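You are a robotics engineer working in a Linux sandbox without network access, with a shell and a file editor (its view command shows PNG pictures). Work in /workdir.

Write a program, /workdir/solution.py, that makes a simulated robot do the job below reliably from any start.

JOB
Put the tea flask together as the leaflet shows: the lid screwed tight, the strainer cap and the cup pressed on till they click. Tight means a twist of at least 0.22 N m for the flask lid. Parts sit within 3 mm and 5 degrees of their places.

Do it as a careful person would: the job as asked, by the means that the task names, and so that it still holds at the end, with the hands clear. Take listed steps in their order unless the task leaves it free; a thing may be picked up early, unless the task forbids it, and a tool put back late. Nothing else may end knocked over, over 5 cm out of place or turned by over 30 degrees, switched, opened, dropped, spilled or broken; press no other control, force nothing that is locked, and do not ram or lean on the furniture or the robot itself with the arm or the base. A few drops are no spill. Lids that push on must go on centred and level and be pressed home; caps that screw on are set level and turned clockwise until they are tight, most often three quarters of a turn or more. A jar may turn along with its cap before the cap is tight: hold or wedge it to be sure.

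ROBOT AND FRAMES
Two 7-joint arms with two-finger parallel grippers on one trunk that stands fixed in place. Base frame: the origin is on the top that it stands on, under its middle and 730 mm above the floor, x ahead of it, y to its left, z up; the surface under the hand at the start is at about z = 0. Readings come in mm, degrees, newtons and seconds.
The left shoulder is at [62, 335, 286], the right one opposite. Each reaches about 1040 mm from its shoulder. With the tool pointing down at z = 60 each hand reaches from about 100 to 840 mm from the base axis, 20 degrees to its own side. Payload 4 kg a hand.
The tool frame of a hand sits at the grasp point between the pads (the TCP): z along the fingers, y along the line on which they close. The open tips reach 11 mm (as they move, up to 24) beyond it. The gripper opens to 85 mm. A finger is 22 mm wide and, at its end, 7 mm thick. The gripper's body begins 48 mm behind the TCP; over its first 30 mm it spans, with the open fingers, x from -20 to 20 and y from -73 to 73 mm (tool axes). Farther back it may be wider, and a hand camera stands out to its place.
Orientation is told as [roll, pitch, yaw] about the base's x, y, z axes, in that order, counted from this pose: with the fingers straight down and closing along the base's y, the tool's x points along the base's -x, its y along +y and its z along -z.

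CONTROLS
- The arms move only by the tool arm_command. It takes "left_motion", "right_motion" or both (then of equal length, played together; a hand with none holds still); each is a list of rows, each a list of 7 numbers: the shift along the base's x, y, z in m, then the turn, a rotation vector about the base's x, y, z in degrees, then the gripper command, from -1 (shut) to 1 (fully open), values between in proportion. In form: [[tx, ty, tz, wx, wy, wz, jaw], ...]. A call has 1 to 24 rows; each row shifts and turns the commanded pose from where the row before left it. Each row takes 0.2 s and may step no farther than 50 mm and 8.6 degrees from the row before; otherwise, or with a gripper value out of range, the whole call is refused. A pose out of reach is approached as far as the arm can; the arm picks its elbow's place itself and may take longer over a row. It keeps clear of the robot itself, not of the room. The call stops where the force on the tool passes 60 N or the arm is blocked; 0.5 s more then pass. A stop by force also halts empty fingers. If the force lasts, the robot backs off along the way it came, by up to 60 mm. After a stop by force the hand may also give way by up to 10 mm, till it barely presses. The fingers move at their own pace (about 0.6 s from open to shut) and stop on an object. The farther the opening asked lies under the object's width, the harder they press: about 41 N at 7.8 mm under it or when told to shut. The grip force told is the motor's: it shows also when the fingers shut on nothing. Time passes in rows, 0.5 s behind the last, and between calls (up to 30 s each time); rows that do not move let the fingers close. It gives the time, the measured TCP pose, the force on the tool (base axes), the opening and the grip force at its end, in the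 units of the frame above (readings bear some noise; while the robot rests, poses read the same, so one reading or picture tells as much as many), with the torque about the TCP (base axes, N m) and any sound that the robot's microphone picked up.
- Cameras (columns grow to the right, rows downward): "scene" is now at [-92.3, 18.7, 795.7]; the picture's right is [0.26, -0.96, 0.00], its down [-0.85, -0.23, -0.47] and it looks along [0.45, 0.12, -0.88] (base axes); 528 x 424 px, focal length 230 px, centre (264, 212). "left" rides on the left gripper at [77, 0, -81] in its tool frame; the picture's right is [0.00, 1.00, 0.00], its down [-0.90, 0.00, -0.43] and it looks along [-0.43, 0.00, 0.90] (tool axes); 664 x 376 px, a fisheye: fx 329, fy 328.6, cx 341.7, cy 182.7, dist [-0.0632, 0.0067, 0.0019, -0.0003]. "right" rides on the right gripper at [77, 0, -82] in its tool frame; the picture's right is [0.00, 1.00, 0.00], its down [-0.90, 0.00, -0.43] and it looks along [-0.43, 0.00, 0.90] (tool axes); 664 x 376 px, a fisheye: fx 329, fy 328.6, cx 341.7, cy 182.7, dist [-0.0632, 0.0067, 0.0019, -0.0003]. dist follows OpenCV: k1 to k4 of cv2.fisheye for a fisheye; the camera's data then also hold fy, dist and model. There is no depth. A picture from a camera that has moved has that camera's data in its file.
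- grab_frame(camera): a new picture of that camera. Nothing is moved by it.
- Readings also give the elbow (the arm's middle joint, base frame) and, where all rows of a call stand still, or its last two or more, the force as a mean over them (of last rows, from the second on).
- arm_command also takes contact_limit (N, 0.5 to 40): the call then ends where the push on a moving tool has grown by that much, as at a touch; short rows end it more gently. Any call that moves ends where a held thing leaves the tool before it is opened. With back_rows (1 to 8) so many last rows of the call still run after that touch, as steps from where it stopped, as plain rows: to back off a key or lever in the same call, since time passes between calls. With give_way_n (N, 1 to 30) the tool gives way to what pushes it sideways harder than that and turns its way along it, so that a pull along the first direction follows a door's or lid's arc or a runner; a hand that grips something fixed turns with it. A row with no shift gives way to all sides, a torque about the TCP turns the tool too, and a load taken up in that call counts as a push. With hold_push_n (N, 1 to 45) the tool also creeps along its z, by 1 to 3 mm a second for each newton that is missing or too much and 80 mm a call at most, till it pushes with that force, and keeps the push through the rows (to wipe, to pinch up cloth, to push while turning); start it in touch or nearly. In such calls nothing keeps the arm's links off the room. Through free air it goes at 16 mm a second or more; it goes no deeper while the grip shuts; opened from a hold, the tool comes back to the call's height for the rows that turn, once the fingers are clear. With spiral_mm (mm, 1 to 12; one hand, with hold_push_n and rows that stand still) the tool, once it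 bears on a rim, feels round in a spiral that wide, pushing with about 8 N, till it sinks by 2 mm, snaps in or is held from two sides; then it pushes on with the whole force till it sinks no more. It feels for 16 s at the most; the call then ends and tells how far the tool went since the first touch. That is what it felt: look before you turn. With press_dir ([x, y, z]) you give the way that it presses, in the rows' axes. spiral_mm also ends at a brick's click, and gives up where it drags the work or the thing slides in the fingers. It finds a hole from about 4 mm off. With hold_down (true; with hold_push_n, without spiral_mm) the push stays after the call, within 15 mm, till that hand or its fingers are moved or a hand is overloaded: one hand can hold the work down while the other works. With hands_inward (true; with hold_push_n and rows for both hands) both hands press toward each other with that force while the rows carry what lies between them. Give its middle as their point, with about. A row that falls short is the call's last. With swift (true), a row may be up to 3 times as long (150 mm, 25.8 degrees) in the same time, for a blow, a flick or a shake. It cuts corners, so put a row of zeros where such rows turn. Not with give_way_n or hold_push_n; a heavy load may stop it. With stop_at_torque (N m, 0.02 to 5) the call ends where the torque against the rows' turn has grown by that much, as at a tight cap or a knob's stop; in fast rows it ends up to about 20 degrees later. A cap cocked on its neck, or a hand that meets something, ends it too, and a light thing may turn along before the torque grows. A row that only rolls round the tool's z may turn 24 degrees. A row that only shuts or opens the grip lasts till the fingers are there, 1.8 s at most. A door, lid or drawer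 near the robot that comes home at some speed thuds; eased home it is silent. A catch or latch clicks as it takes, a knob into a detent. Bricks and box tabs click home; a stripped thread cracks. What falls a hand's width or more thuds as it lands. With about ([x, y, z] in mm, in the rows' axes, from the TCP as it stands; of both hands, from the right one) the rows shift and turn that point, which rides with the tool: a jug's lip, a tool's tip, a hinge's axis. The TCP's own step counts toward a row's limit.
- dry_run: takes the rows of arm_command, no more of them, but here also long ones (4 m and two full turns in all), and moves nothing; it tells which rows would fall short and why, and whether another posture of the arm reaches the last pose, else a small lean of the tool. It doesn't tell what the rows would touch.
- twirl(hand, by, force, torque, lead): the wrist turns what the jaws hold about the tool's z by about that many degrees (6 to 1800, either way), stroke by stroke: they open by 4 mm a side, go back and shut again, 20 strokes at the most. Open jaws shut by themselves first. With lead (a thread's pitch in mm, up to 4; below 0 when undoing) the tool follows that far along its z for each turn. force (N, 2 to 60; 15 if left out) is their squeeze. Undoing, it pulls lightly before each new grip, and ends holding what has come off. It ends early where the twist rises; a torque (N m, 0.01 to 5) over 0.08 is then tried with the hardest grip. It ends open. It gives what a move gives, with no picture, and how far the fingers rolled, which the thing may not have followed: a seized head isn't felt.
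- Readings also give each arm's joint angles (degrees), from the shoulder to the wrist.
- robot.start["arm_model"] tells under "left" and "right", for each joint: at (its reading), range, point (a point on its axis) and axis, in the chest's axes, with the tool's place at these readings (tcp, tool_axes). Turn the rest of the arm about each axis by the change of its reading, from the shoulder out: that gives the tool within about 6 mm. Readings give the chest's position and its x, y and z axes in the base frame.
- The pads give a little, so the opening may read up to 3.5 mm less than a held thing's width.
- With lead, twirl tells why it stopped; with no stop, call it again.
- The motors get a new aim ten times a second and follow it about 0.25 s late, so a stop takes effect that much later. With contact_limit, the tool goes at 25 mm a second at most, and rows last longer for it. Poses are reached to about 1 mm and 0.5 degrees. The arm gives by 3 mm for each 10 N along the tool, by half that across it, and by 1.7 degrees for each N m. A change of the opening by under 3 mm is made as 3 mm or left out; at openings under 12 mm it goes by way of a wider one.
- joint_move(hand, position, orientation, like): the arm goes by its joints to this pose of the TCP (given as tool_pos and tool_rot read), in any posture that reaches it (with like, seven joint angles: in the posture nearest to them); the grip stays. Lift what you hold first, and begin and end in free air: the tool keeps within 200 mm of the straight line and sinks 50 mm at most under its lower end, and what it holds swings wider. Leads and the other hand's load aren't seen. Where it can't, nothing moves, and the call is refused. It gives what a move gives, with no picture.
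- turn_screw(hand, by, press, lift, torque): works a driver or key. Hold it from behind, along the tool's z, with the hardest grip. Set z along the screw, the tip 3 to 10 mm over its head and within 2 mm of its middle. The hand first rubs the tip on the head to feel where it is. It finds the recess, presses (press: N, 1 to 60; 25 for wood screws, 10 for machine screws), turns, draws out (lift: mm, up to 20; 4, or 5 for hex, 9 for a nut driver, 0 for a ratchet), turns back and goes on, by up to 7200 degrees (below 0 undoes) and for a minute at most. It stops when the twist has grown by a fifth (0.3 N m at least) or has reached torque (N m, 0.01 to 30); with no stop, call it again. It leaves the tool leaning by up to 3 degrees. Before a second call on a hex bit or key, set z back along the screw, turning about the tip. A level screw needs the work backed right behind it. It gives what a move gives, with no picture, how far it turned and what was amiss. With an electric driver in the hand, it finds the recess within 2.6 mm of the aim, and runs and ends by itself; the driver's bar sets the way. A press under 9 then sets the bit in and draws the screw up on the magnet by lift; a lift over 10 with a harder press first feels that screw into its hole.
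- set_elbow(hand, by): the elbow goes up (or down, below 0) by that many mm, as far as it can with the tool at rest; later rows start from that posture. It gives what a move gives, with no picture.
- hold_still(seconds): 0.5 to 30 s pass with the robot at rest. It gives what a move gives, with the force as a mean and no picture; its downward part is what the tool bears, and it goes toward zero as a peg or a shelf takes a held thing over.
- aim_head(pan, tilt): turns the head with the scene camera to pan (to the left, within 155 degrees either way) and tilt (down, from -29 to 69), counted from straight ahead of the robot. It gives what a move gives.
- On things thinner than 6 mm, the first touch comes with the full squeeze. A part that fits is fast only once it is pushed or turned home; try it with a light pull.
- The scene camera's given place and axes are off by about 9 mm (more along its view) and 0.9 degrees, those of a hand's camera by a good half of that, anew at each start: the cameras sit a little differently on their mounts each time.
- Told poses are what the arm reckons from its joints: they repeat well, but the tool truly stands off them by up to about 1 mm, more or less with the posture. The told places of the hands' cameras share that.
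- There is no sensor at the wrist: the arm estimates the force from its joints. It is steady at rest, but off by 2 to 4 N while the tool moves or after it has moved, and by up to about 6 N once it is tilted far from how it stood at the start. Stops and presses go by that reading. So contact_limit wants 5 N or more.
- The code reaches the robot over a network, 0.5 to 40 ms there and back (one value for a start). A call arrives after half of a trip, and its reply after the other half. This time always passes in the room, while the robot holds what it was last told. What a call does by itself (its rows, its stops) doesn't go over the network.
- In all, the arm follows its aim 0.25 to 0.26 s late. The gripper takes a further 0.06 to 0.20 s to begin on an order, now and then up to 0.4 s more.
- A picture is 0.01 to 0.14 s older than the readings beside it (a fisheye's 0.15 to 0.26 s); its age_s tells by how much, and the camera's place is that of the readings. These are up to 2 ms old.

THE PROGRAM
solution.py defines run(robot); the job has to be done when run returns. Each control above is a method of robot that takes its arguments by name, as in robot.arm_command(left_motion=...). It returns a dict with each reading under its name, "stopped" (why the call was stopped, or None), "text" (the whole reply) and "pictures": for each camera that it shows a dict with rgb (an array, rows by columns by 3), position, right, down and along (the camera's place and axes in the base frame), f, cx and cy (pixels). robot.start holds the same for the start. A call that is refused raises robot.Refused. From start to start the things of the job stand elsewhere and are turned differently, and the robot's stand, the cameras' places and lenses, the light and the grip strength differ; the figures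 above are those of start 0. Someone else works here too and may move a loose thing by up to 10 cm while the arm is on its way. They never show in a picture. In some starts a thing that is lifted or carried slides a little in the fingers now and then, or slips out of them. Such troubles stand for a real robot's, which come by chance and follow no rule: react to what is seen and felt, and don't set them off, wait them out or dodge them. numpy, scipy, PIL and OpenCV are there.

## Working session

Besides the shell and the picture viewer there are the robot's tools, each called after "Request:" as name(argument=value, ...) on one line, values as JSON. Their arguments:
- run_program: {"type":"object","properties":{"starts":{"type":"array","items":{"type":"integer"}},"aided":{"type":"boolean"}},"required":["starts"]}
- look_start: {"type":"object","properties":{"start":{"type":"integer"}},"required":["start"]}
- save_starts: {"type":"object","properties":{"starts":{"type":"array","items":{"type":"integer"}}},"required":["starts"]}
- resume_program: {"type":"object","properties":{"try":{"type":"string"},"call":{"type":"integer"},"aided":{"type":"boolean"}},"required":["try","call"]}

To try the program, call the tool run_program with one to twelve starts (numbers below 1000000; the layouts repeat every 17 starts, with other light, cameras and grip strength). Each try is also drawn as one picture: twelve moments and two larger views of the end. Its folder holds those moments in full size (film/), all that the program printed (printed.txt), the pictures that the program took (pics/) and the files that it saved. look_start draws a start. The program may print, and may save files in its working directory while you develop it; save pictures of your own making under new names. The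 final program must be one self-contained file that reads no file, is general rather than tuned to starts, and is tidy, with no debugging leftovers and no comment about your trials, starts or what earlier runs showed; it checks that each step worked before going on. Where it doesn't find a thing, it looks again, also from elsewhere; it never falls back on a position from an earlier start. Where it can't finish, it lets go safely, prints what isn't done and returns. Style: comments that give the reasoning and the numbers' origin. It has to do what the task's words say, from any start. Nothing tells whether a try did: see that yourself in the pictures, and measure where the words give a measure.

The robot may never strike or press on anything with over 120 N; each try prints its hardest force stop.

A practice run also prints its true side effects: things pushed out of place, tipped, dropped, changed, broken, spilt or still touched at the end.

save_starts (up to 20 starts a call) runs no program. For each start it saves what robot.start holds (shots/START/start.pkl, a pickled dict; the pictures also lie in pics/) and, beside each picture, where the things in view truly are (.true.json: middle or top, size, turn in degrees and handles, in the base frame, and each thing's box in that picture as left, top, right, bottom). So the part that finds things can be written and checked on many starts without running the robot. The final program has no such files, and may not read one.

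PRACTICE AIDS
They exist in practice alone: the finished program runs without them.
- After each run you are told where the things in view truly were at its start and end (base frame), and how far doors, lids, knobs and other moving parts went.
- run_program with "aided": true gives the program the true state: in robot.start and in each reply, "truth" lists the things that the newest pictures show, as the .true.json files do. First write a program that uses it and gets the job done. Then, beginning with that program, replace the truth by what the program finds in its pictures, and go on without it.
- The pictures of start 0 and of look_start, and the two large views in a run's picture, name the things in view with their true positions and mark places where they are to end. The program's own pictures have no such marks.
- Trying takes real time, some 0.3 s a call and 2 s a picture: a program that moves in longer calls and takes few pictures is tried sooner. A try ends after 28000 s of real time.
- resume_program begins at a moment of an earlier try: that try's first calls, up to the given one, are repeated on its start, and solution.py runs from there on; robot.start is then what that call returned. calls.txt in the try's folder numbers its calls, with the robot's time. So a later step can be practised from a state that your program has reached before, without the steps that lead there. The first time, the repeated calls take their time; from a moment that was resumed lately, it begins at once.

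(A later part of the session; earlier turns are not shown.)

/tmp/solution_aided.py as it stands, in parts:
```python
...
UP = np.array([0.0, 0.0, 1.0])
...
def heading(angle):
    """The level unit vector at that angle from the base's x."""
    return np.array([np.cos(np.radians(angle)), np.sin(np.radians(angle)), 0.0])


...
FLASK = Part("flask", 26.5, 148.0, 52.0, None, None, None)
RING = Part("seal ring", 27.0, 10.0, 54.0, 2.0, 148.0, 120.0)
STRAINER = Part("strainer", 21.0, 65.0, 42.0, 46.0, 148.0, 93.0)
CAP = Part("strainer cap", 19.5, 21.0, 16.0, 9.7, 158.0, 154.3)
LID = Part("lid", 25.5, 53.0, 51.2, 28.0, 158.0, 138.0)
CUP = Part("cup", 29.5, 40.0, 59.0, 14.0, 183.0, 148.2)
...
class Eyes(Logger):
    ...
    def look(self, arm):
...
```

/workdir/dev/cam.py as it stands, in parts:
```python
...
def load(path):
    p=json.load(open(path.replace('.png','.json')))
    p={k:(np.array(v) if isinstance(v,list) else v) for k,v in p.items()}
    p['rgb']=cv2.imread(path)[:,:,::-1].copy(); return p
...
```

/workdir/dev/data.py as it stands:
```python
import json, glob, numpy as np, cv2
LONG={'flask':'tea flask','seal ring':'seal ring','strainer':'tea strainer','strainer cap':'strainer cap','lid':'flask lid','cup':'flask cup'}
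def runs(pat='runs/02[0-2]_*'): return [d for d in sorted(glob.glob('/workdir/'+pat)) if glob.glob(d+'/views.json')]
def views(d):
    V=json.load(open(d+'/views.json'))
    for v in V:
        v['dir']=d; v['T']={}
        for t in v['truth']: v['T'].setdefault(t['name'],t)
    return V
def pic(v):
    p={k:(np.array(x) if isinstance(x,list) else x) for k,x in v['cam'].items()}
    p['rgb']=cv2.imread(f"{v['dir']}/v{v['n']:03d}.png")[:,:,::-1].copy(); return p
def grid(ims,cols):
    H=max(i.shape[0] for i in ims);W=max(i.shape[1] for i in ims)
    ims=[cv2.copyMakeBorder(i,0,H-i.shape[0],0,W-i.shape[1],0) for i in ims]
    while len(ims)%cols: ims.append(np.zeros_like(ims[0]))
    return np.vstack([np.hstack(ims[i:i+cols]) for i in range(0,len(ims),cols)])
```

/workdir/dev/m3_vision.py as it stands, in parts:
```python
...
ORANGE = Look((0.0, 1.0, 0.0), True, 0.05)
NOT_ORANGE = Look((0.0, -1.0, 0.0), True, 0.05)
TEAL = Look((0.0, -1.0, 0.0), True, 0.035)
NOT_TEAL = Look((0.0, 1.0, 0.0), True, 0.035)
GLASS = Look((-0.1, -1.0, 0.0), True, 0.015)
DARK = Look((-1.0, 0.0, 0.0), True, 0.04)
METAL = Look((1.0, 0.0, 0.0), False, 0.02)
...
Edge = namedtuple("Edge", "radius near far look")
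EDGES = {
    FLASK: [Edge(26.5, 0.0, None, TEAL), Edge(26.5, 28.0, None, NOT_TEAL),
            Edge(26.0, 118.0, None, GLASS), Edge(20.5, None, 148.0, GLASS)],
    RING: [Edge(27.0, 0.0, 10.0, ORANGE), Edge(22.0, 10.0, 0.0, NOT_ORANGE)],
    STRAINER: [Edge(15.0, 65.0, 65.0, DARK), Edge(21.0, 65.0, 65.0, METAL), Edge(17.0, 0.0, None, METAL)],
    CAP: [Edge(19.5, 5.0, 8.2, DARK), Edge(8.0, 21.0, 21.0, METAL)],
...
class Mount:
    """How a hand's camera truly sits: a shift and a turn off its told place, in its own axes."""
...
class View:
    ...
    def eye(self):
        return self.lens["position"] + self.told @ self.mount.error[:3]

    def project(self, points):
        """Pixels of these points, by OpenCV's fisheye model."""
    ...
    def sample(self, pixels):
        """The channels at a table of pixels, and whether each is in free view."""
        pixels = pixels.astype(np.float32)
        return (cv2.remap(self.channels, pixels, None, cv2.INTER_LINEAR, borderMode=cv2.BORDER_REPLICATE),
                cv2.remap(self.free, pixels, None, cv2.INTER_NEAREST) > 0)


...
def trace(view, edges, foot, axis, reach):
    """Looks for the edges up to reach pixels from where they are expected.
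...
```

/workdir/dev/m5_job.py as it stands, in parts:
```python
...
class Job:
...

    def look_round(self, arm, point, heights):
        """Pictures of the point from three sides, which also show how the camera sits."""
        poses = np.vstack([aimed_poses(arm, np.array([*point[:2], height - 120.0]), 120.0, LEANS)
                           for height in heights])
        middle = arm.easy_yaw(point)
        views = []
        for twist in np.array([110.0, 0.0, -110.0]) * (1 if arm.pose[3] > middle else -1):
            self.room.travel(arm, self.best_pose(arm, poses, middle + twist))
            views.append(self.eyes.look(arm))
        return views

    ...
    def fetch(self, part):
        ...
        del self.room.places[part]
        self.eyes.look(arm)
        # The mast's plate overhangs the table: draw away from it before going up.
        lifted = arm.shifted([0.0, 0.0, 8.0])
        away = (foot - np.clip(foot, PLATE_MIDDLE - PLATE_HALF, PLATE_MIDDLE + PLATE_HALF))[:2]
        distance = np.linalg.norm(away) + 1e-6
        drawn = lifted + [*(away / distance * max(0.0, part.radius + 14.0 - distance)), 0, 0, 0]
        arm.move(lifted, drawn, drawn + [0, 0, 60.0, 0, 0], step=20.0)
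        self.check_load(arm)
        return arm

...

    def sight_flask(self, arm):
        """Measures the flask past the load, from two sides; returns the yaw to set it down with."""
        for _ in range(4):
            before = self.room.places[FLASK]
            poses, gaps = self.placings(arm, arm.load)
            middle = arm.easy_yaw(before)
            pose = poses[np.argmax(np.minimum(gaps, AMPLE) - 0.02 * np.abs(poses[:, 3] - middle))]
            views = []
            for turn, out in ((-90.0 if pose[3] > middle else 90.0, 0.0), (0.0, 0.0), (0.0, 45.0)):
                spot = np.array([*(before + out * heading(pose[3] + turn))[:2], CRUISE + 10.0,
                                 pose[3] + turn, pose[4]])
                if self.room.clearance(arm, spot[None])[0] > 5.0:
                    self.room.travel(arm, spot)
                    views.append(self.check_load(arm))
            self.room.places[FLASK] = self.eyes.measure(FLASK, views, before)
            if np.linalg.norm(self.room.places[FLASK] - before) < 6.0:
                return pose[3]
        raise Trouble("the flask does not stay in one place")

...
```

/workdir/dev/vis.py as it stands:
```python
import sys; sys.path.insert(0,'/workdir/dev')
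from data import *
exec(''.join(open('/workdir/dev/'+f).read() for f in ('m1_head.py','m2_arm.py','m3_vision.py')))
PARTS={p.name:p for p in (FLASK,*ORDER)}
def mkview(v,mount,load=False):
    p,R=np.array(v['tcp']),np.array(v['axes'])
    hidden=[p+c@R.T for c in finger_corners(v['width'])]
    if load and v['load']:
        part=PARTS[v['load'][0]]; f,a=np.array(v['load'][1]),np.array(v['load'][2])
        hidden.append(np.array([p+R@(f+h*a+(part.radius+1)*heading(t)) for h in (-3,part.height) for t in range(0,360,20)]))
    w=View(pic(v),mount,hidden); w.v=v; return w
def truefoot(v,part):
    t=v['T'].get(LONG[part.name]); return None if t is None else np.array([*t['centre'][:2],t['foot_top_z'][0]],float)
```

View /tmp/m.png

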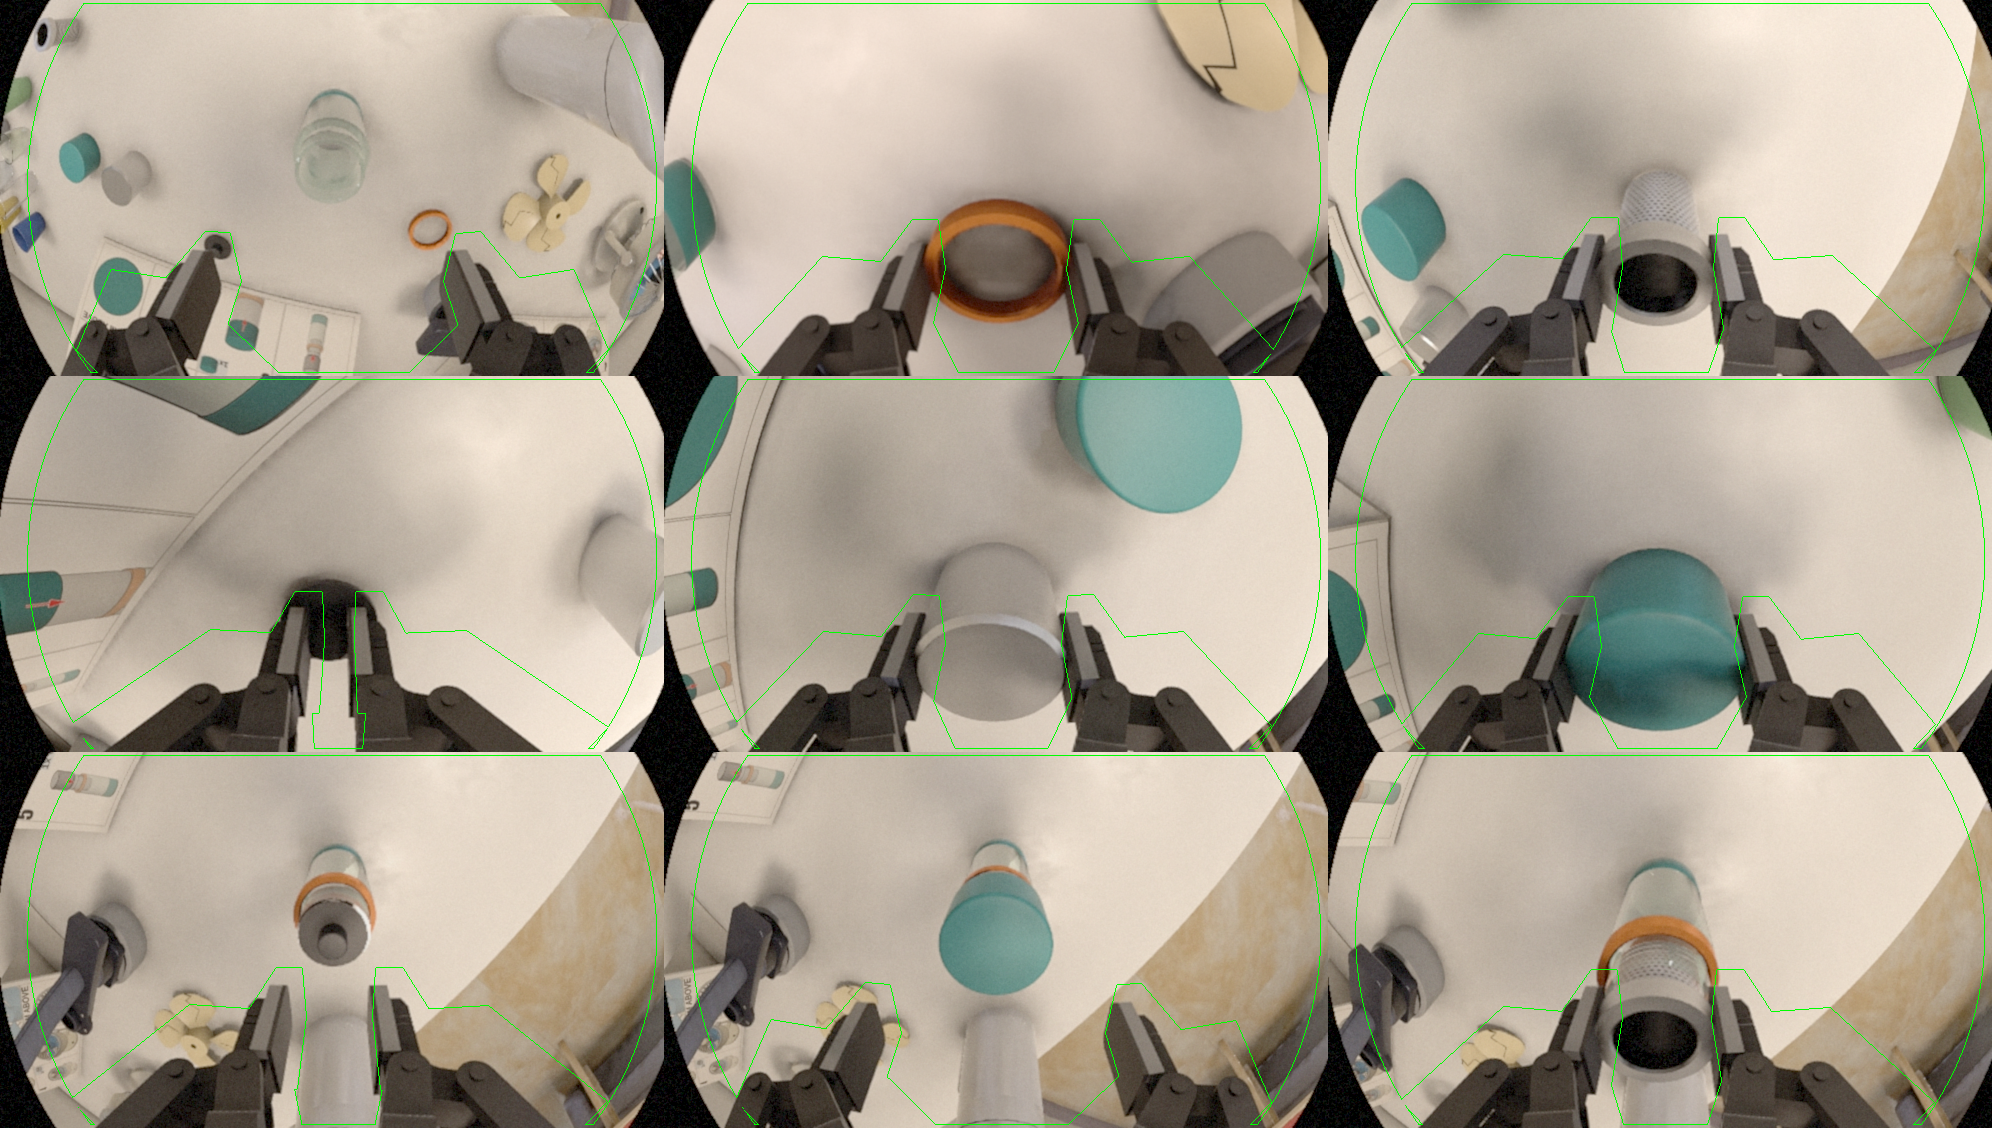

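```bash
cd /workdir && cat >> dev/m3_vision.py <<'E'


GRID = 2.0      # mm between the places tried in a search


def match_map(view, edges, corner, shape):
    """How well the edges show, from 0 to 1, were the part's foot at each place of a level grid.

    The picture is laid flat at each edge's height, where the edge is a true circle. A slope
    counts for a place if it crosses the circle squarely and in the right colour, and against
    it if it runs otherwise, so that print and clutter average out to nothing.
    """
    rim = int(32.0 / GRID)
    xs, ys = (corner[i] + GRID * np.arange(-rim, shape[i] + rim) for i in (0, 1))
    xs, ys = np.meshgrid(xs, ys, indexing="ij")
    planes = {}

    def slopes(height, look):
        if height not in planes:
            flat, free = view.sample(view.project(np.dstack([xs, ys, 0 * xs + corner[2] + height])))
            flat = cv2.GaussianBlur(flat, (0, 0), 0.7)
            planes[height] = np.gradient(flat, axis=(0, 1)), free
        (by_x, by_y), free = planes[height]
        mix = np.float32(look.mix) / look.faint
        dx, dy = by_x @ mix, by_y @ mix
        energy = dx * dx + dy * dy
        stray = (by_x[..., 2] ** 2 + by_y[..., 2] ** 2) if look.mix[1] <= 0 else 0.0
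        if look.mix[0] and not look.mix[1]:
            stray = stray + by_x[..., 1] ** 2 + by_y[..., 1] ** 2
        return dx, dy, energy + np.float32(stray) / look.faint ** 2, free

    inner = np.s_[rim:-rim, rim:-rim]
    to_x, to_y = (view.eye[0] - xs[inner]).astype(np.float32), (view.eye[1] - ys[inner]).astype(np.float32)
    total, seen, count = (np.zeros(shape, np.float32) for _ in range(3))
    for edge in edges:
        layers = {height: slopes(height, edge.look) for height in {edge.near, edge.far} - {None}}
        for angle in np.arange(0.0, 360.0, 18.0):
            cos, sin = heading(angle)[:2].tolist()
            i, j = rim + round(edge.radius * cos / GRID), rim + round(edge.radius * sin / GRID)
            facing = to_x * cos + to_y * sin > edge.radius
            for height, (dx, dy, energy, free) in layers.items():
                at = np.s_[i:i + shape[0], j:j + shape[1]]
                used = (facing & (height == edge.near)) | (~facing & (height == edge.far))
                inward = -(dx[at] * cos + dy[at] * sin)
                if edge.look.signed:
                    inward = np.maximum(inward, 0.0)
                match = np.maximum((2 * inward * inward - energy[at]) / (energy[at] + 1.0), -0.5)
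                total += match * (used & free[at])
                seen += used & free[at]
                count += used
    return total / np.maximum(count, 1.0), seen / np.maximum(count, 1.0)


Fit = namedtuple("Fit", "foot axis centre weight share")


def settle(view, edges, foot, axis=UP, hinge=None, reaches=(4.0, 2.5, 1.5)):
    """Shifts a part, and tips it about hinge if that is given, till its edges lie on the picture's.

    The result holds the middle of the edges found, how firmly the picture fixes that point (the
    inverse of its covariance), and the share of the edges in view that fit to within a pixel.
    """
    start, state = foot, np.zeros(5)       # shift, tilt in radians, and swelling by blur in pixels
    slack = np.array([8.0, 8.0, 8.0, 1e-6 if hinge is None else 0.1, 0.3])
    turn = np.zeros(3) if hinge is None else hinge
    upright = axis
    for reach in reaches:
        points, normals, found, strength, _ = trace(view, edges, foot, axis, reach)
        if strength.sum() < 6.0:
            return Fit(start, upright, start, np.zeros((3, 3)), 0.0)
        pixels = view.project(foot + points)
        nudges = [*np.eye(3), 1e-2 * np.cross(turn, points)]
        slopes = [np.sum(normals * (view.project(foot + points + nudge) - pixels), axis=1) for nudge in nudges]
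        slopes = np.column_stack([*slopes[:3], 1e2 * slopes[3], np.ones(len(points))])
        step = -state * [0, 0, 0, 0, 0]
        found = found - state[4]
        for tolerance in np.geomspace(reach, max(0.5, reach / 3), 5):
            miss = found - slopes @ step
            weights = strength / (1 + (miss / tolerance) ** 2) ** 2 / 0.5 ** 2
            normal = slopes.T @ (weights[:, None] * slopes) + np.diag(slack ** -2)
            step = np.linalg.solve(normal, slopes.T @ (weights * found) - state / slack ** 2)
        state = state + step
        foot, axis = start + state[:3], Rotation.from_rotvec(state[3] * turn).apply(upright)
    centre = foot + np.average(points, axis=0, weights=weights)
    share = np.mean(strength * (np.abs(found - slopes @ step) < 1.0))
    return Fit(foot, axis, centre, np.linalg.inv(np.linalg.inv(normal)[:3, :3]), share)
E
cat > /tmp/g.py <<'E'
exec(open('/workdir/dev/vis.py').read())
import time
V=views('/workdir/runs/022_start18'); ims=[]
for n in (11,12,13,14,15,17,26,27,29,38,39,41,52,54,55,66,67,69):
    v=V[n]; part=PARTS[v['part']]; w=mkview(v,Mount()); f=truefoot(v,part)
    t=time.time(); m,s=match_map(w,EDGES[part],f-[120,120,0],(120,120)); t=time.time()-t
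    i,j=np.unravel_index(m.argmax(),m.shape); g=f-[120,120,0]+[2*i,2*j,0]
    m2=m.copy(); m2[max(0,i-8):i+9,max(0,j-8):j+9]=0
    t2=time.time();F=settle(w,EDGES[part],g);t2=time.time()-t2
    print(n,part.name,g-f,round(m.max(),2),round(m2.max(),2),np.round(F.foot-f,1),round(F.share,2),np.round(np.sqrt(np.diag(np.linalg.inv(F.weight))),2),round(t,2),round(t2,3))
    im=w.lens['rgb'][:,:,::-1]; c=w.project(F.foot+UP*part.height/2).astype(int); S=3
    im=cv2.resize(im[c[1]-60:c[1]+60,c[0]-50:c[0]+50],None,fx=S,fy=S,interpolation=cv2.INTER_CUBIC)
    P,N,fo,st,_=trace(w,EDGES[part],F.foot,F.axis,1.5)
    for p,s_ in zip(w.project(F.foot+P),st): cv2.circle(im,tuple(np.round((p-c+[50,60]+.5)*S-.5).astype(int).tolist()),1,(0,int(255*s_),int(255*(1-s_))),-1)
    ims.append(im)
cv2.imwrite('/tmp/m.png',grid(ims,6))
E
python3 /tmp/g.py
```

```text
11 flask [6. 6. 0.] 0.5 0.15 [6.2 4.4 1.5] 0.53 [0.18 0.57 1.42] 0.01 0.01
12 flask [-4.  2.  0.] 0.49 0.16 [-3.8  3.1  1.7] 0.48 [0.48 0.33 1.42] 0.01 0.01
13 flask [ 2. -6.  0.] 0.52 0.17 [ 0.3 -6.6  0.6] 0.44 [0.49 0.35 1.47] 0.01 0.01
14 seal ring [-4.  0.  0.] 0.52 0.04 [-4.5 -0.3  1. ] 0.67 [0.69 0.31 2.17] 0.01 0.01
15 seal ring [2. 6. 0.] 0.51 0.03 [1.6 4.8 1.4] 0.71 [0.09 0.72 2.1 ] 0.01 0.01
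17 seal ring [6. 4. 0.] 0.63 0.03 [4.1 1.8 3.3] 0.58 [0.23 0.43 0.9 ] 0.01 0.011
26 strainer [8. 2. 0.] 0.63 0.28 [ 6.6 -0.7  4. ] 0.56 [0.18 0.74 1.71] 0.01 0.01
27 strainer [-2.  6.  0.] 0.75 0.32 [-0.8  4.3  5.8] 0.78 [0.63 0.1  1.45] 0.01 0.01
29 strainer [-2.  2.  0.] 0.61 0.31 [-0.6  4.4  5.8] 0.58 [0.52 0.09 0.93] 0.01 0.01
38 strainer cap [6. 6. 0.] 0.85 0.28 [ 4.3  7.3 -4.5] 0.95 [0.34 0.67 2.25] 0.01 0.007
39 strainer cap [-6.  2.  0.] 0.7 0.25 [-4.3  3.1  0.3] 0.81 [0.54 0.61 2.49] 0.01 0.007
41 strainer cap [-4.  0.  0.] 0.78 0.19 [-4.7  1.9  0.6] 0.86 [0.42 0.47 1.3 ] 0.01 0.007
52 lid [-2. -6.  0.] 0.59 0.48 [ 0.5 -7.  -1. ] 0.74 [0.52 0.42 1.65] 0.01 0.008
54 lid [6. 0. 0.] 0.62 0.2 [ 7.3 -1.7  8.4] 0.61 [0.12 0.59 1.54] 0.01 0.008
55 lid [-8.  2.  0.] 0.55 0.36 [-5.1  2.1  1.1] 0.57 [0.42 0.28 0.85] 0.01 0.008
66 cup [8. 6. 0.] 0.9 0.12 [ 7.7  6.  -3.2] 0.84 [0.09 0.58 1.58] 0.01 0.007
67 cup [-4.  2.  0.] 0.88 0.08 [-4.2  1.8 -3.7] 0.81 [0.52 0.27 1.6 ] 0.01 0.007
69 cup [-4.  2.  0.] 0.91 0.17 [-3.3  2.8  0.3] 0.84 [0.34 0.17 0.68] 0.01 0.007
```

View /tmp/m.png

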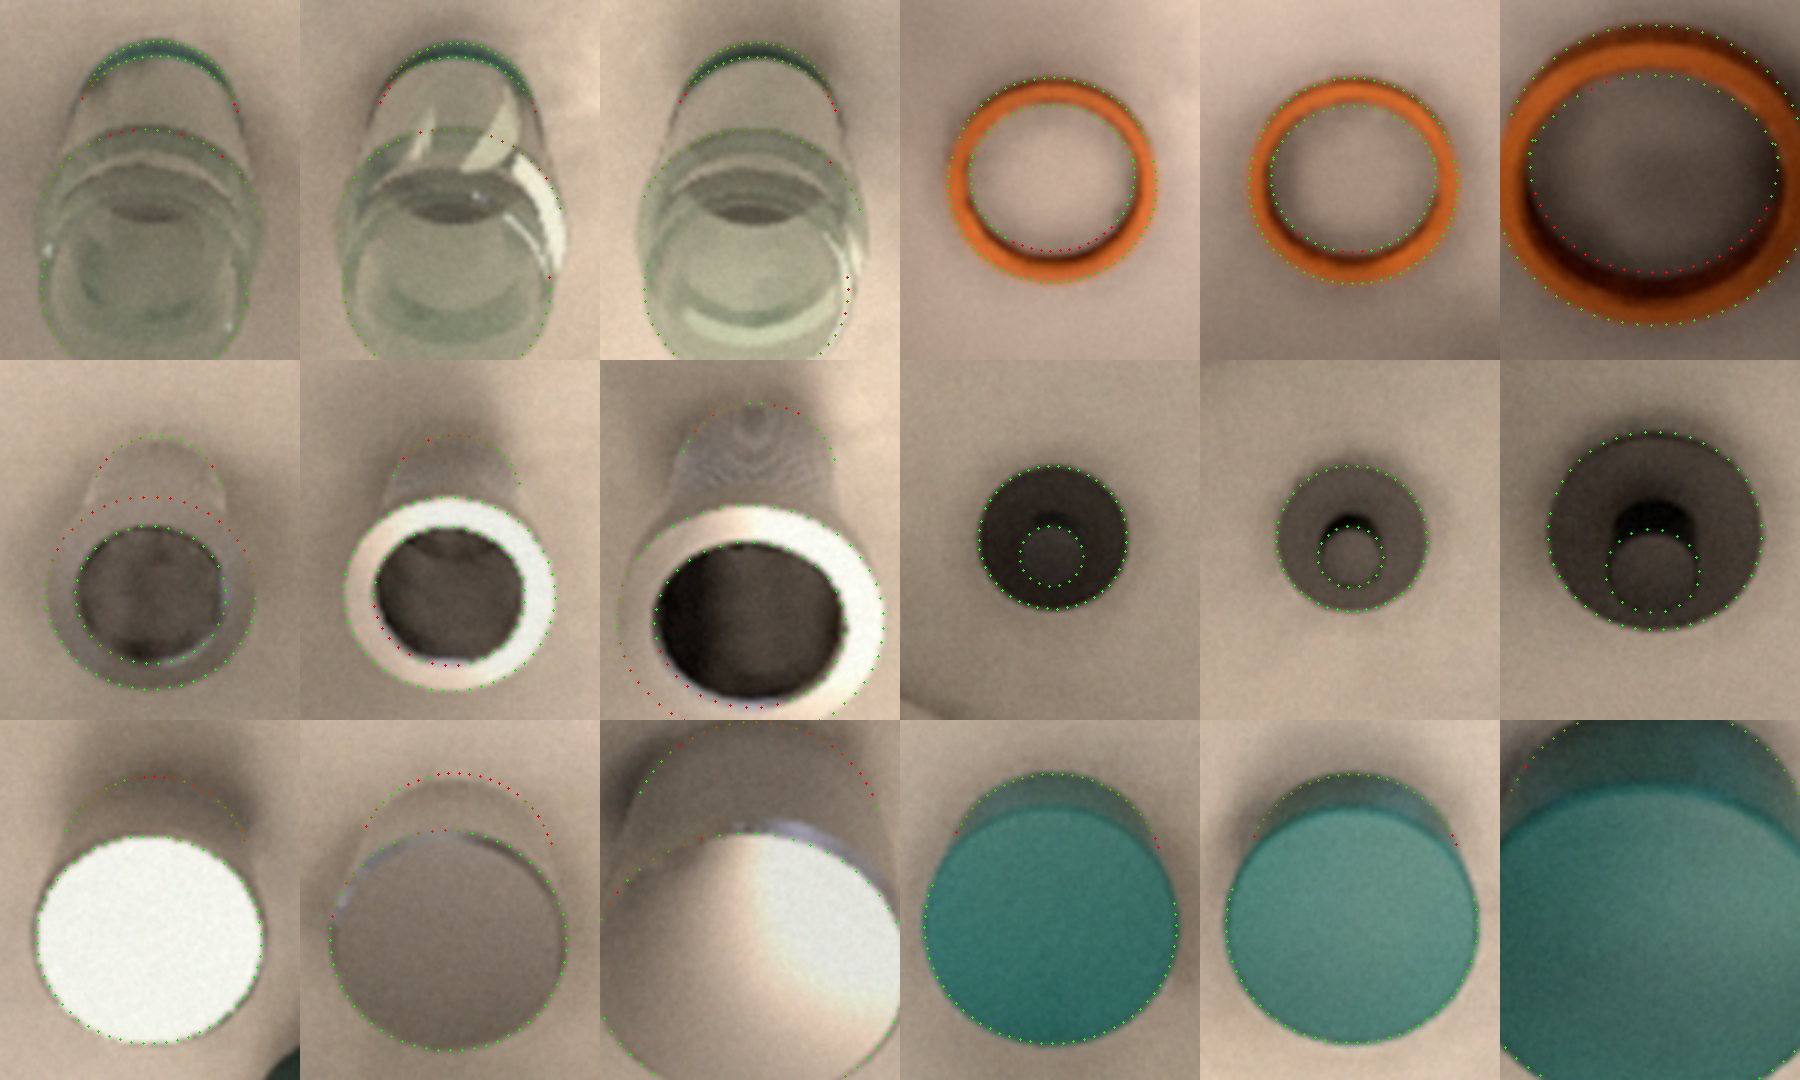

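```bash
cd /workdir && cat > dev/geo.py <<'E'
exec(open('/workdir/dev/vis.py').read())
import pickle
if len(sys.argv)>1: exec(open(sys.argv[1]).read())
# sightings: (run, side, group key, part, view, foot, kind)
S=[]; mounts={}
for d in runs():
    V=views(d)
    if len(V)<60 or d.endswith('020_start4'): continue
    for v in V:
        m=mounts.setdefault((d,v['side']),Mount()); w=None
        if v['tag'][0]=='survey': continue
        for part in PARTS.values():
            f=truefoot(v,part)
            if f is None or v['T'][LONG[part.name]]['tilt']>0: continue
            mine=v['part']==part.name
            if f[2]>1: continue
            if part is FLASK: ok=not v['done'] and v['tag'][0] in('look_round','check_load') and (mine or v['n']<11 or v['tag'][1] in('sight_flask','set_on')) and np.linalg.norm(np.array(v['cam']['position'][:2])-f[:2])>60 and v['tcp'][2]>170
            else: ok=(mine and v['tag'][0] in('look_round','fetch')) or (v['n']<11)
            if not ok: continue
            if np.linalg.norm(np.array(v['cam']['position'][:2])-f[:2])>220: continue
            w=mkview(v,m,load=part is FLASK); px=w.project(f+part.height/2*UP)
            if not(50<px[0]<610 and 30<px[1]<345): continue
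            held=bool(v['load']) and part is not FLASK
            S.append(dict(d=d,w=w,part=part,f=f,held=held,g=(d,part.name,tuple(f),held,v['side'])))
print(len(S),'sightings')
idx={}
def I(k): return idx.setdefault(k,len(idx))
val={}
def edges(part): return [Edge(e.radius+val.get((part.name,n,'r'),0),*[None if h is None else h+val.get((part.name,n,'z' if e.near==e.far else k),0) for k,h in(('n',e.near),('f',e.far))],e.look) for n,e in enumerate(EDGES[part])]
for it in range(5):
    H=np.zeros((900,900)); b=np.zeros(900); stats={}
    def prior(k,cur,s): i=I(k); H[i,i]+=s**-2; b[i]-=cur/s**2
    for s in S:
        w,part=s['w'],s['part']; E=edges(part); f=s['f']+[val.get((s['g'],0),0),val.get((s['g'],1),0),0]
        if it==0 and s['held']: continue
        if it==0:
            m,_=match_map(w,E,f-[16,16,0],(17,17)); i,j=np.unravel_index(m.argmax(),m.shape); g=f-[16,16,0]+[2*i,2*j,0]
        else: g=f
        F=settle(w,E,g,reaches=(8,4,2.5) if s['held'] else (4,2.5,1.5))
        if F.share<0.25 or (it>1 and np.linalg.norm((F.foot-f)[:2])>4): continue
        P,N,fo,st,num=trace(w,E,F.foot,UP,4.0 if s['held'] else 2.5)
        obs=w.project(F.foot+P)+N*fo[:,None]
        X=f+P; px=w.project(X); res=np.sum(N*(obs-px),1)
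        wt=st/(1+(fo/(2.0 if it<3 or s['held'] else 1.0))**2)**2/0.7**2
        D=lambda dv:np.sum(N*(w.project(X+dv)-px),1)
        dx,dy,dz=[D(e) for e in np.eye(3)]; rad=P*[1,1,0]/np.linalg.norm(P[:,:2],axis=1,keepdims=True); dr=D(rad*.5)*2
        cols={(s['g'],0):dx,(s['g'],1):dy}
        for k in range(6):
            e=np.zeros(6); e[k]=.1 if k<3 else .001; w.mount.error+=e; cols[(s['d'],w.v['side'],k)]=D(0)/e[k]; w.mount.error-=e
        for n,e in enumerate(E):
            me=num==n; cols[(part.name,n,'r')]=dr*me
            if e.near==e.far: cols[(part.name,n,'z')]=dz*me
            else:
                for k,h in(('n',e.near),('f',e.far)):
                    if h is not None: cols[(part.name,n,k)]=dz*me*(np.abs(P[:,2]-h)<1e-6)
            for k,h in(('n',e.near),('f',e.far)):
                q=me*(np.abs(P[:,2]-(h if h is not None else 999))<1e-6)
                if q.any(): stats.setdefault((part.name,n,k,s['held']),[]).append((np.mean(st[q]),np.mean((st*(np.abs(fo)<1))[q]),np.average(fo[q],weights=st[q]+1e-6)))
        J=np.column_stack(list(cols.values())); K=np.column_stack([dx,dy,dz,np.ones(len(P))])
        sig=0.12 if s['held'] else 0.35
        Kk=np.linalg.inv(K.T@(wt[:,None]*K)+np.diag([sig**-2]*3+[0.3**-2])); JK=J.T@(wt[:,None]*K)
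        ii=[I(k) for k in cols]; H[np.ix_(ii,ii)]+=J.T@(wt[:,None]*J)-JK@Kk@JK.T; b[ii]+=J.T@(wt*res)-JK@Kk@(K.T@(wt*res))
        s['res']=F.foot-f; s['share']=F.share
    for k in list(idx):
        if isinstance(k[0],tuple): prior(k,val.get(k,0),0.6)
        elif k[0] in PARTS: prior(k,val.get(k,0),0.01 if it==0 else (0.7 if k[2]=='r' else 1.5))
        else: prior(k,val.get(k,0),5 if k[2]<3 else np.radians(.6))
    n=len(idx); C=np.linalg.inv(H[:n,:n]); x=C@b[:n]
    for k,i in idx.items(): val[k]=val.get(k,0)+x[i]
    for (d,side),m in mounts.items(): m.error=np.array([val.get((d,side,k),0) for k in range(6)],float)
for part in PARTS.values():
    for n,e in enumerate(edges(part)):
        print(part.name,n,[None if a is None else round(a,2) for a in e[:3]],'sd',[round(C[idx[k],idx[k]]**.5,2) for k in idx if k[:2]==(part.name,n)],
          ' | '.join(f"{k[2]}{'H' if k[3] else ''} st {np.mean(a,0)[0]:.2f} fit {np.mean(a,0)[1]:.2f} b {np.mean(a,0)[2]:+.2f}±{np.std(a,0)[2]:.2f}" for k,a in sorted(stats.items()) if k[:2]==(part.name,n)))
for k,m in mounts.items(): print(k[0][-11:],k[1],np.round(m.error[:3],1),np.round(np.degrees(m.error[3:]),2),np.round([C[idx[(*k,j)],idx[(*k,j)]]**.5*(1 if j<3 else 57.3) for j in range(6)],2) if (*k,0) in idx else '')
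print('group offsets',np.std([v for k,v in val.items() if isinstance(k[0],tuple)]))
pickle.dump({k:m.error for k,m in mounts.items()},open('/workdir/dev/mounts.pkl','wb'))
E
time python3 dev/geo.py
```

```text
482 sightings
flask 0 [np.float64(27.08), np.float64(16.24), None] sd [np.float64(0.06), np.float64(0.43)] n st 0.69 fit 0.65 b +0.05±0.31
flask 1 [np.float64(25.57), np.float64(28.33), None] sd [np.float64(0.07), np.float64(0.42)] n st 0.61 fit 0.60 b -0.05±0.20
flask 2 [np.float64(26.14), np.float64(116.2), None] sd [np.float64(0.05), np.float64(0.31)] n st 0.66 fit 0.62 b +0.03±0.22
flask 3 [np.float64(21.05), None, np.float64(144.98)] sd [np.float64(0.04), np.float64(0.29)] f st 0.64 fit 0.59 b -0.03±0.31
seal ring 0 [np.float64(26.79), np.float64(-0.84), np.float64(8.56)] sd [np.float64(0.04), np.float64(0.29), np.float64(0.28)] f st 0.82 fit 0.82 b +0.02±0.14 | fH st 0.86 fit 0.83 b -0.14±0.12 | n st 0.85 fit 0.85 b +0.11±0.16 | nH st 0.87 fit 0.84 b -0.15±0.20
seal ring 1 [np.float64(22.18), np.float64(7.65), np.float64(0.43)] sd [np.float64(0.04), np.float64(0.28), np.float64(0.28)] f st 0.89 fit 0.88 b +0.17±0.27 | fH st 0.86 fit 0.76 b -0.53±0.28 | n st 0.82 fit 0.82 b +0.02±0.30 | nH st 0.88 fit 0.75 b -0.44±0.27
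strainer 0 [np.float64(14.62), np.float64(62.59), np.float64(62.59)] sd [np.float64(0.03), np.float64(0.27)] f st 0.94 fit 0.81 b +0.12±0.56 | fH st 0.96 fit 0.84 b -0.13±0.59 | n st 0.94 fit 0.81 b +0.12±0.56 | nH st 0.96 fit 0.84 b -0.13±0.59
strainer 1 [np.float64(21.06), np.float64(63.71), np.float64(63.71)] sd [np.float64(0.03), np.float64(0.27)] f st 0.82 fit 0.80 b +0.06±0.16 | fH st 0.95 fit 0.82 b +0.12±0.34 | n st 0.82 fit 0.80 b +0.06±0.16 | nH st 0.95 fit 0.82 b +0.12±0.34
strainer 2 [np.float64(17.48), np.float64(2.92), None] sd [np.float64(0.05), np.float64(0.32)] n st 0.76 fit 0.65 b -0.09±0.33 | nH st 0.83 fit 0.58 b +0.27±0.23
strainer cap 0 [np.float64(19.12), np.float64(2.67), np.float64(6.33)] sd [np.float64(0.04), np.float64(0.3), np.float64(0.29)] f st 0.97 fit 0.97 b -0.06±0.14 | fH st 0.84 fit 0.69 b +0.33±0.65 | n st 0.94 fit 0.93 b -0.02±0.20 | nH st 0.93 fit 0.72 b -0.25±0.41
strainer cap 1 [np.float64(7.69), np.float64(19.48), np.float64(19.48)] sd [np.float64(0.03), np.float64(0.28)] f st 0.90 fit 0.68 b -0.22±0.37 | fH st 0.94 fit 0.62 b -0.21±0.62 | n st 0.90 fit 0.68 b -0.22±0.37 | nH st 0.94 fit 0.62 b -0.21±0.62
lid 0 [np.float64(23.86), np.float64(51.69), np.float64(51.69)] sd [np.float64(0.03), np.float64(0.28)] f st 0.94 fit 0.88 b +0.04±0.19 | fH st 0.96 fit 0.70 b -0.77±0.23 | n st 0.94 fit 0.88 b +0.04±0.19 | nH st 0.96 fit 0.70 b -0.77±0.23
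lid 1 [np.float64(25.53), np.float64(-2.18), None] sd [np.float64(0.05), np.float64(0.32)] n st 0.78 fit 0.67 b -0.05±0.40 | nH st 0.87 fit 0.81 b -0.23±0.09
cup 0 [np.float64(28.6), np.float64(-0.31), np.float64(37.76)] sd [np.float64(0.04), np.float64(0.29), np.float64(0.27)] f st 0.94 fit 0.94 b -0.04±0.09 | fH st 0.92 fit 0.88 b +0.06±0.08 | n st 0.74 fit 0.65 b -0.30±0.25 | nH st 0.82 fit 0.75 b +0.24±0.08
/020_start0 left [-6.5 -4.6 -1.1] [-0.03  0.27  0.21] [0.7  0.68 0.53 0.09 0.09 0.07]
/020_start0 right [-0.9  0.5  3.8] [ 0.05 -0.09  0.3 ] [0.65 0.22 0.35 0.04 0.21 0.41]
021_start11 left [6.1 1.1 0.8] [-0.11 -0.36  0.15] [0.16 0.19 0.31 0.03 0.03 0.06]
021_start11 right [-3.8 -1.  -3.9] [-0.57  0.03 -1.32] [0.35 0.39 0.44 0.06 0.06 0.11]
/021_start4 left [-0.8  0.8 -8. ] [ 0.21 -0.07 -0.53] [2.51 2.21 1.36 0.26 0.28 0.17]
/021_start4 right [-3.2 -2.4 13.7] [-0.75  0.6   0.08] [0.16 0.18 0.29 0.03 0.04 0.06]
/021_start9 left [-0.6 -1.2  0.1] [-0.48 -0.06  0.12] [0.15 0.19 0.3  0.03 0.03 0.06]
/021_start9 right [0. 0. 0.] [0. 0. 0.] 
022_start18 left [ 3.8 -6.3  4.1] [-0.17 -0.43 -0.32] [0.46 0.3  0.48 0.05 0.12 0.24]
022_start18 right [ 5.  -3.8  3.7] [-0.12  0.13  0.42] [0.2  0.21 0.32 0.04 0.05 0.07]
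022_start20 left [ 6.7 -4.6  8.3] [ 0.4  -0.19  0.34] [0.42 0.39 0.6  0.07 0.08 0.14]
022_start20 right [ 5.1  5.1 -4.7] [-0.28  0.38 -0.21] [0.16 0.19 0.31 0.03 0.03 0.05]
022_start27 left [-2.5 -2.6  1.2] [-0.    0.54  0.65] [0.16 0.19 0.3  0.03 0.03 0.05]
022_start27 right [0. 0. 0.] [0. 0. 0.] 
022_start29 left [  2.9   2.8 -15.7] [ 0.29 -0.56  0.32] [3.25 2.99 1.89 0.35 0.35 0.24]
022_start29 right [ 4.2 -4.5 -7.8] [-0.61 -0.08 -0.11] [0.2  0.21 0.32 0.03 0.04 0.06]
022_start30 left [ 2.7 -7.8 -1.3] [ 0.07  0.32 -0.18] [0.23 0.22 0.36 0.04 0.05 0.08]
022_start30 right [ 2.3 -3.   5.1] [ 0.34  0.79 -0.33] [0.28 0.25 0.35 0.05 0.07 0.13]
022_start33 left [-2.3 -3.5  0.3] [ 0.3 -0.   0.4] [0.16 0.19 0.3  0.03 0.03 0.05]
022_start33 right [0. 0. 0.] [0. 0. 0.] 
group offsets 0.7563118927618627
real	0m37.860s
user	0m35.760s
sys	0m2.749s
```

```bash
cd /workdir && cat > /tmp/e1.py <<'E'
EDGES.update({
    FLASK: [Edge(27.1, 17.5, None, TEAL), Edge(25.6, 29.6, None, NOT_TEAL),
            Edge(26.1, 117.5, None, GLASS), Edge(21.0, None, 146.3, GLASS)],
    RING: [Edge(26.8, 0.0, 10.0, ORANGE), Edge(22.1, 9.5, 1.0, NOT_ORANGE)],
    STRAINER: [Edge(14.6, 64.0, 64.0, DARK), Edge(21.0, 65.0, 65.0, METAL), Edge(17.5, 4.0, None, METAL)],
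    CAP: [Edge(19.1, 4.0, 7.7, DARK), Edge(7.7, 21.0, 21.0, METAL)],
    LID: [Edge(23.8, 53.0, 53.0, METAL), Edge(25.5, 0.0, None, METAL)],
    CUP: [Edge(28.6, 1.0, 39.0, TEAL)]})
E
sed -i 's/print(part.name,n,\[None if a is None else round(a,2) for a in e\[:3\]\],.sd.,\[round(C\[idx\[k\],idx\[k\]\]\*\*.5,2) for k in idx if k\[:2\]==(part.name,n)\],/print(part.name,n,[None if a is None else round(float(a),2) for a in e[:3]],/' dev/geo.py && python3 dev/geo.py /tmp/e1.py | head -17
cat > /tmp/g.py <<'E'
exec(open('/workdir/dev/vis.py').read()); exec(open('/tmp/e1.py').read())
import pickle; M=pickle.load(open('/workdir/dev/mounts.pkl','rb'))
d='/workdir/runs/022_start27'; V=views(d); ims=[]
for n in (19,22,31,35,43,47,57,61,71,75):
    v=V[n]; m=Mount(); m.error=M[(d,v['side'])]; w=mkview(v,m); part=PARTS[v['load'][0]]
    p,R=np.array(v['tcp']),np.array(v['axes']); f=p+R@v['load'][1]; a=R@v['load'][2]
    F=settle(w,EDGES[part],f,a,R[:,1],(12,6,3,2))
    print(n,part.name,np.round((F.foot-f)@R,1),np.round(np.degrees(F.axis@R)[0],1),round(F.share,2))
    im=(255*(w.lens['rgb'][:,:,::-1]/255.)**.6).astype(np.uint8); S=2; c=np.array([225,130])
    cs,_=cv2.findContours(w.free,cv2.RETR_LIST,cv2.CHAIN_APPROX_NONE); cv2.drawContours(im,cs,-1,(255,255,0),1)
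    im=cv2.resize(im[130:376,225:460],None,fx=S,fy=S,interpolation=cv2.INTER_CUBIC)
    P,N,fo,st,_=trace(w,EDGES[part],F.foot,F.axis,2)
    for q,s_ in zip(w.project(F.foot+P),st): cv2.circle(im,tuple(np.round((q-c+.5)*S-.5).astype(int).tolist()),1,(0,int(255*s_),int(255*(1-s_))),-1)
    ims.append(im)
cv2.imwrite('/tmp/m.png',grid(ims,4))
E
python3 /tmp/g.py
```

```text
482 sightings
flask 0 [27.3, 18.58, None] n st 0.68 fit 0.65 b +0.05±0.31
flask 1 [25.6, 29.08, None] n st 0.61 fit 0.59 b -0.06±0.21
flask 2 [26.14, 116.75, None] n st 0.66 fit 0.62 b +0.01±0.22
flask 3 [21.06, None, 145.45] f st 0.64 fit 0.59 b -0.04±0.30
seal ring 0 [26.78, -0.41, 9.01] f st 0.82 fit 0.82 b +0.02±0.14 | fH st 0.86 fit 0.83 b -0.12±0.12 | n st 0.85 fit 0.85 b +0.11±0.16 | nH st 0.87 fit 0.83 b -0.13±0.20
seal ring 1 [22.18, 8.09, 0.88] f st 0.89 fit 0.88 b +0.17±0.27 | fH st 0.86 fit 0.78 b -0.50±0.27 | n st 0.82 fit 0.82 b +0.02±0.30 | nH st 0.88 fit 0.75 b -0.43±0.27
strainer 0 [14.61, 63.03, 63.03] f st 0.94 fit 0.80 b +0.16±0.57 | fH st 0.96 fit 0.83 b -0.11±0.65 | n st 0.94 fit 0.80 b +0.16±0.57 | nH st 0.96 fit 0.83 b -0.11±0.65
strainer 1 [21.06, 64.16, 64.16] f st 0.82 fit 0.80 b +0.05±0.16 | fH st 0.95 fit 0.84 b +0.02±0.27 | n st 0.82 fit 0.80 b +0.05±0.16 | nH st 0.95 fit 0.84 b +0.02±0.27
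strainer 2 [17.59, 3.77, None] n st 0.76 fit 0.65 b -0.09±0.31 | nH st 0.84 fit 0.59 b +0.22±0.20
strainer cap 0 [19.12, 3.11, 6.75] f st 0.97 fit 0.97 b -0.04±0.16 | fH st 0.84 fit 0.71 b +0.31±0.59 | n st 0.94 fit 0.93 b -0.01±0.21 | nH st 0.93 fit 0.73 b -0.20±0.28
strainer cap 1 [7.61, 19.94, 19.94] f st 0.90 fit 0.67 b -0.16±0.39 | fH st 0.94 fit 0.69 b -0.13±0.47 | n st 0.90 fit 0.67 b -0.16±0.39 | nH st 0.94 fit 0.69 b -0.13±0.47
lid 0 [23.8, 52.15, 52.15] f st 0.94 fit 0.88 b +0.11±0.17 | fH st 0.96 fit 0.90 b -0.43±0.24 | n st 0.94 fit 0.88 b +0.11±0.17 | nH st 0.96 fit 0.90 b -0.43±0.24
lid 1 [25.52, -1.7, None] n st 0.78 fit 0.69 b -0.07±0.34 | nH st 0.87 fit 0.82 b -0.15±0.10
cup 0 [28.6, 0.12, 38.19] f st 0.94 fit 0.94 b -0.04±0.09 | fH st 0.92 fit 0.88 b +0.06±0.09 | n st 0.74 fit 0.65 b -0.30±0.24 | nH st 0.82 fit 0.75 b +0.25±0.08
/020_start0 left [-6.3 -4.3 -1.4] [-0.02  0.25  0.2 ] [0.7  0.68 0.53 0.09 0.09 0.07]
/020_start0 right [-0.9  0.8  3.4] [ 0.06 -0.09  0.31] [0.66 0.22 0.35 0.04 0.21 0.43]
19 seal ring [-0.9  0.1  0.5] 2.5 0.75
22 seal ring [-1.4  0.2  1.1] 2.9 0.67
31 strainer [ 1.1 -0.1 -0.9] -8.9 0.87
35 strainer [ 0.4 -0.4 -0.5] -9.1 0.77
43 strainer cap [-0.8 -0.2  1. ] 0.3 0.96
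47 strainer cap [-5.2 -0.   6.1] 1.0 0.82
57 lid [-0.2 -0.2  0.5] -0.6 0.87
61 lid [0.1 0.  0.4] -0.6 0.81
71 cup [-0.4 -0.1  0.1] -15.0 0.92
75 cup [-0.1  0.2 -0.5] -13.1 0.77
```

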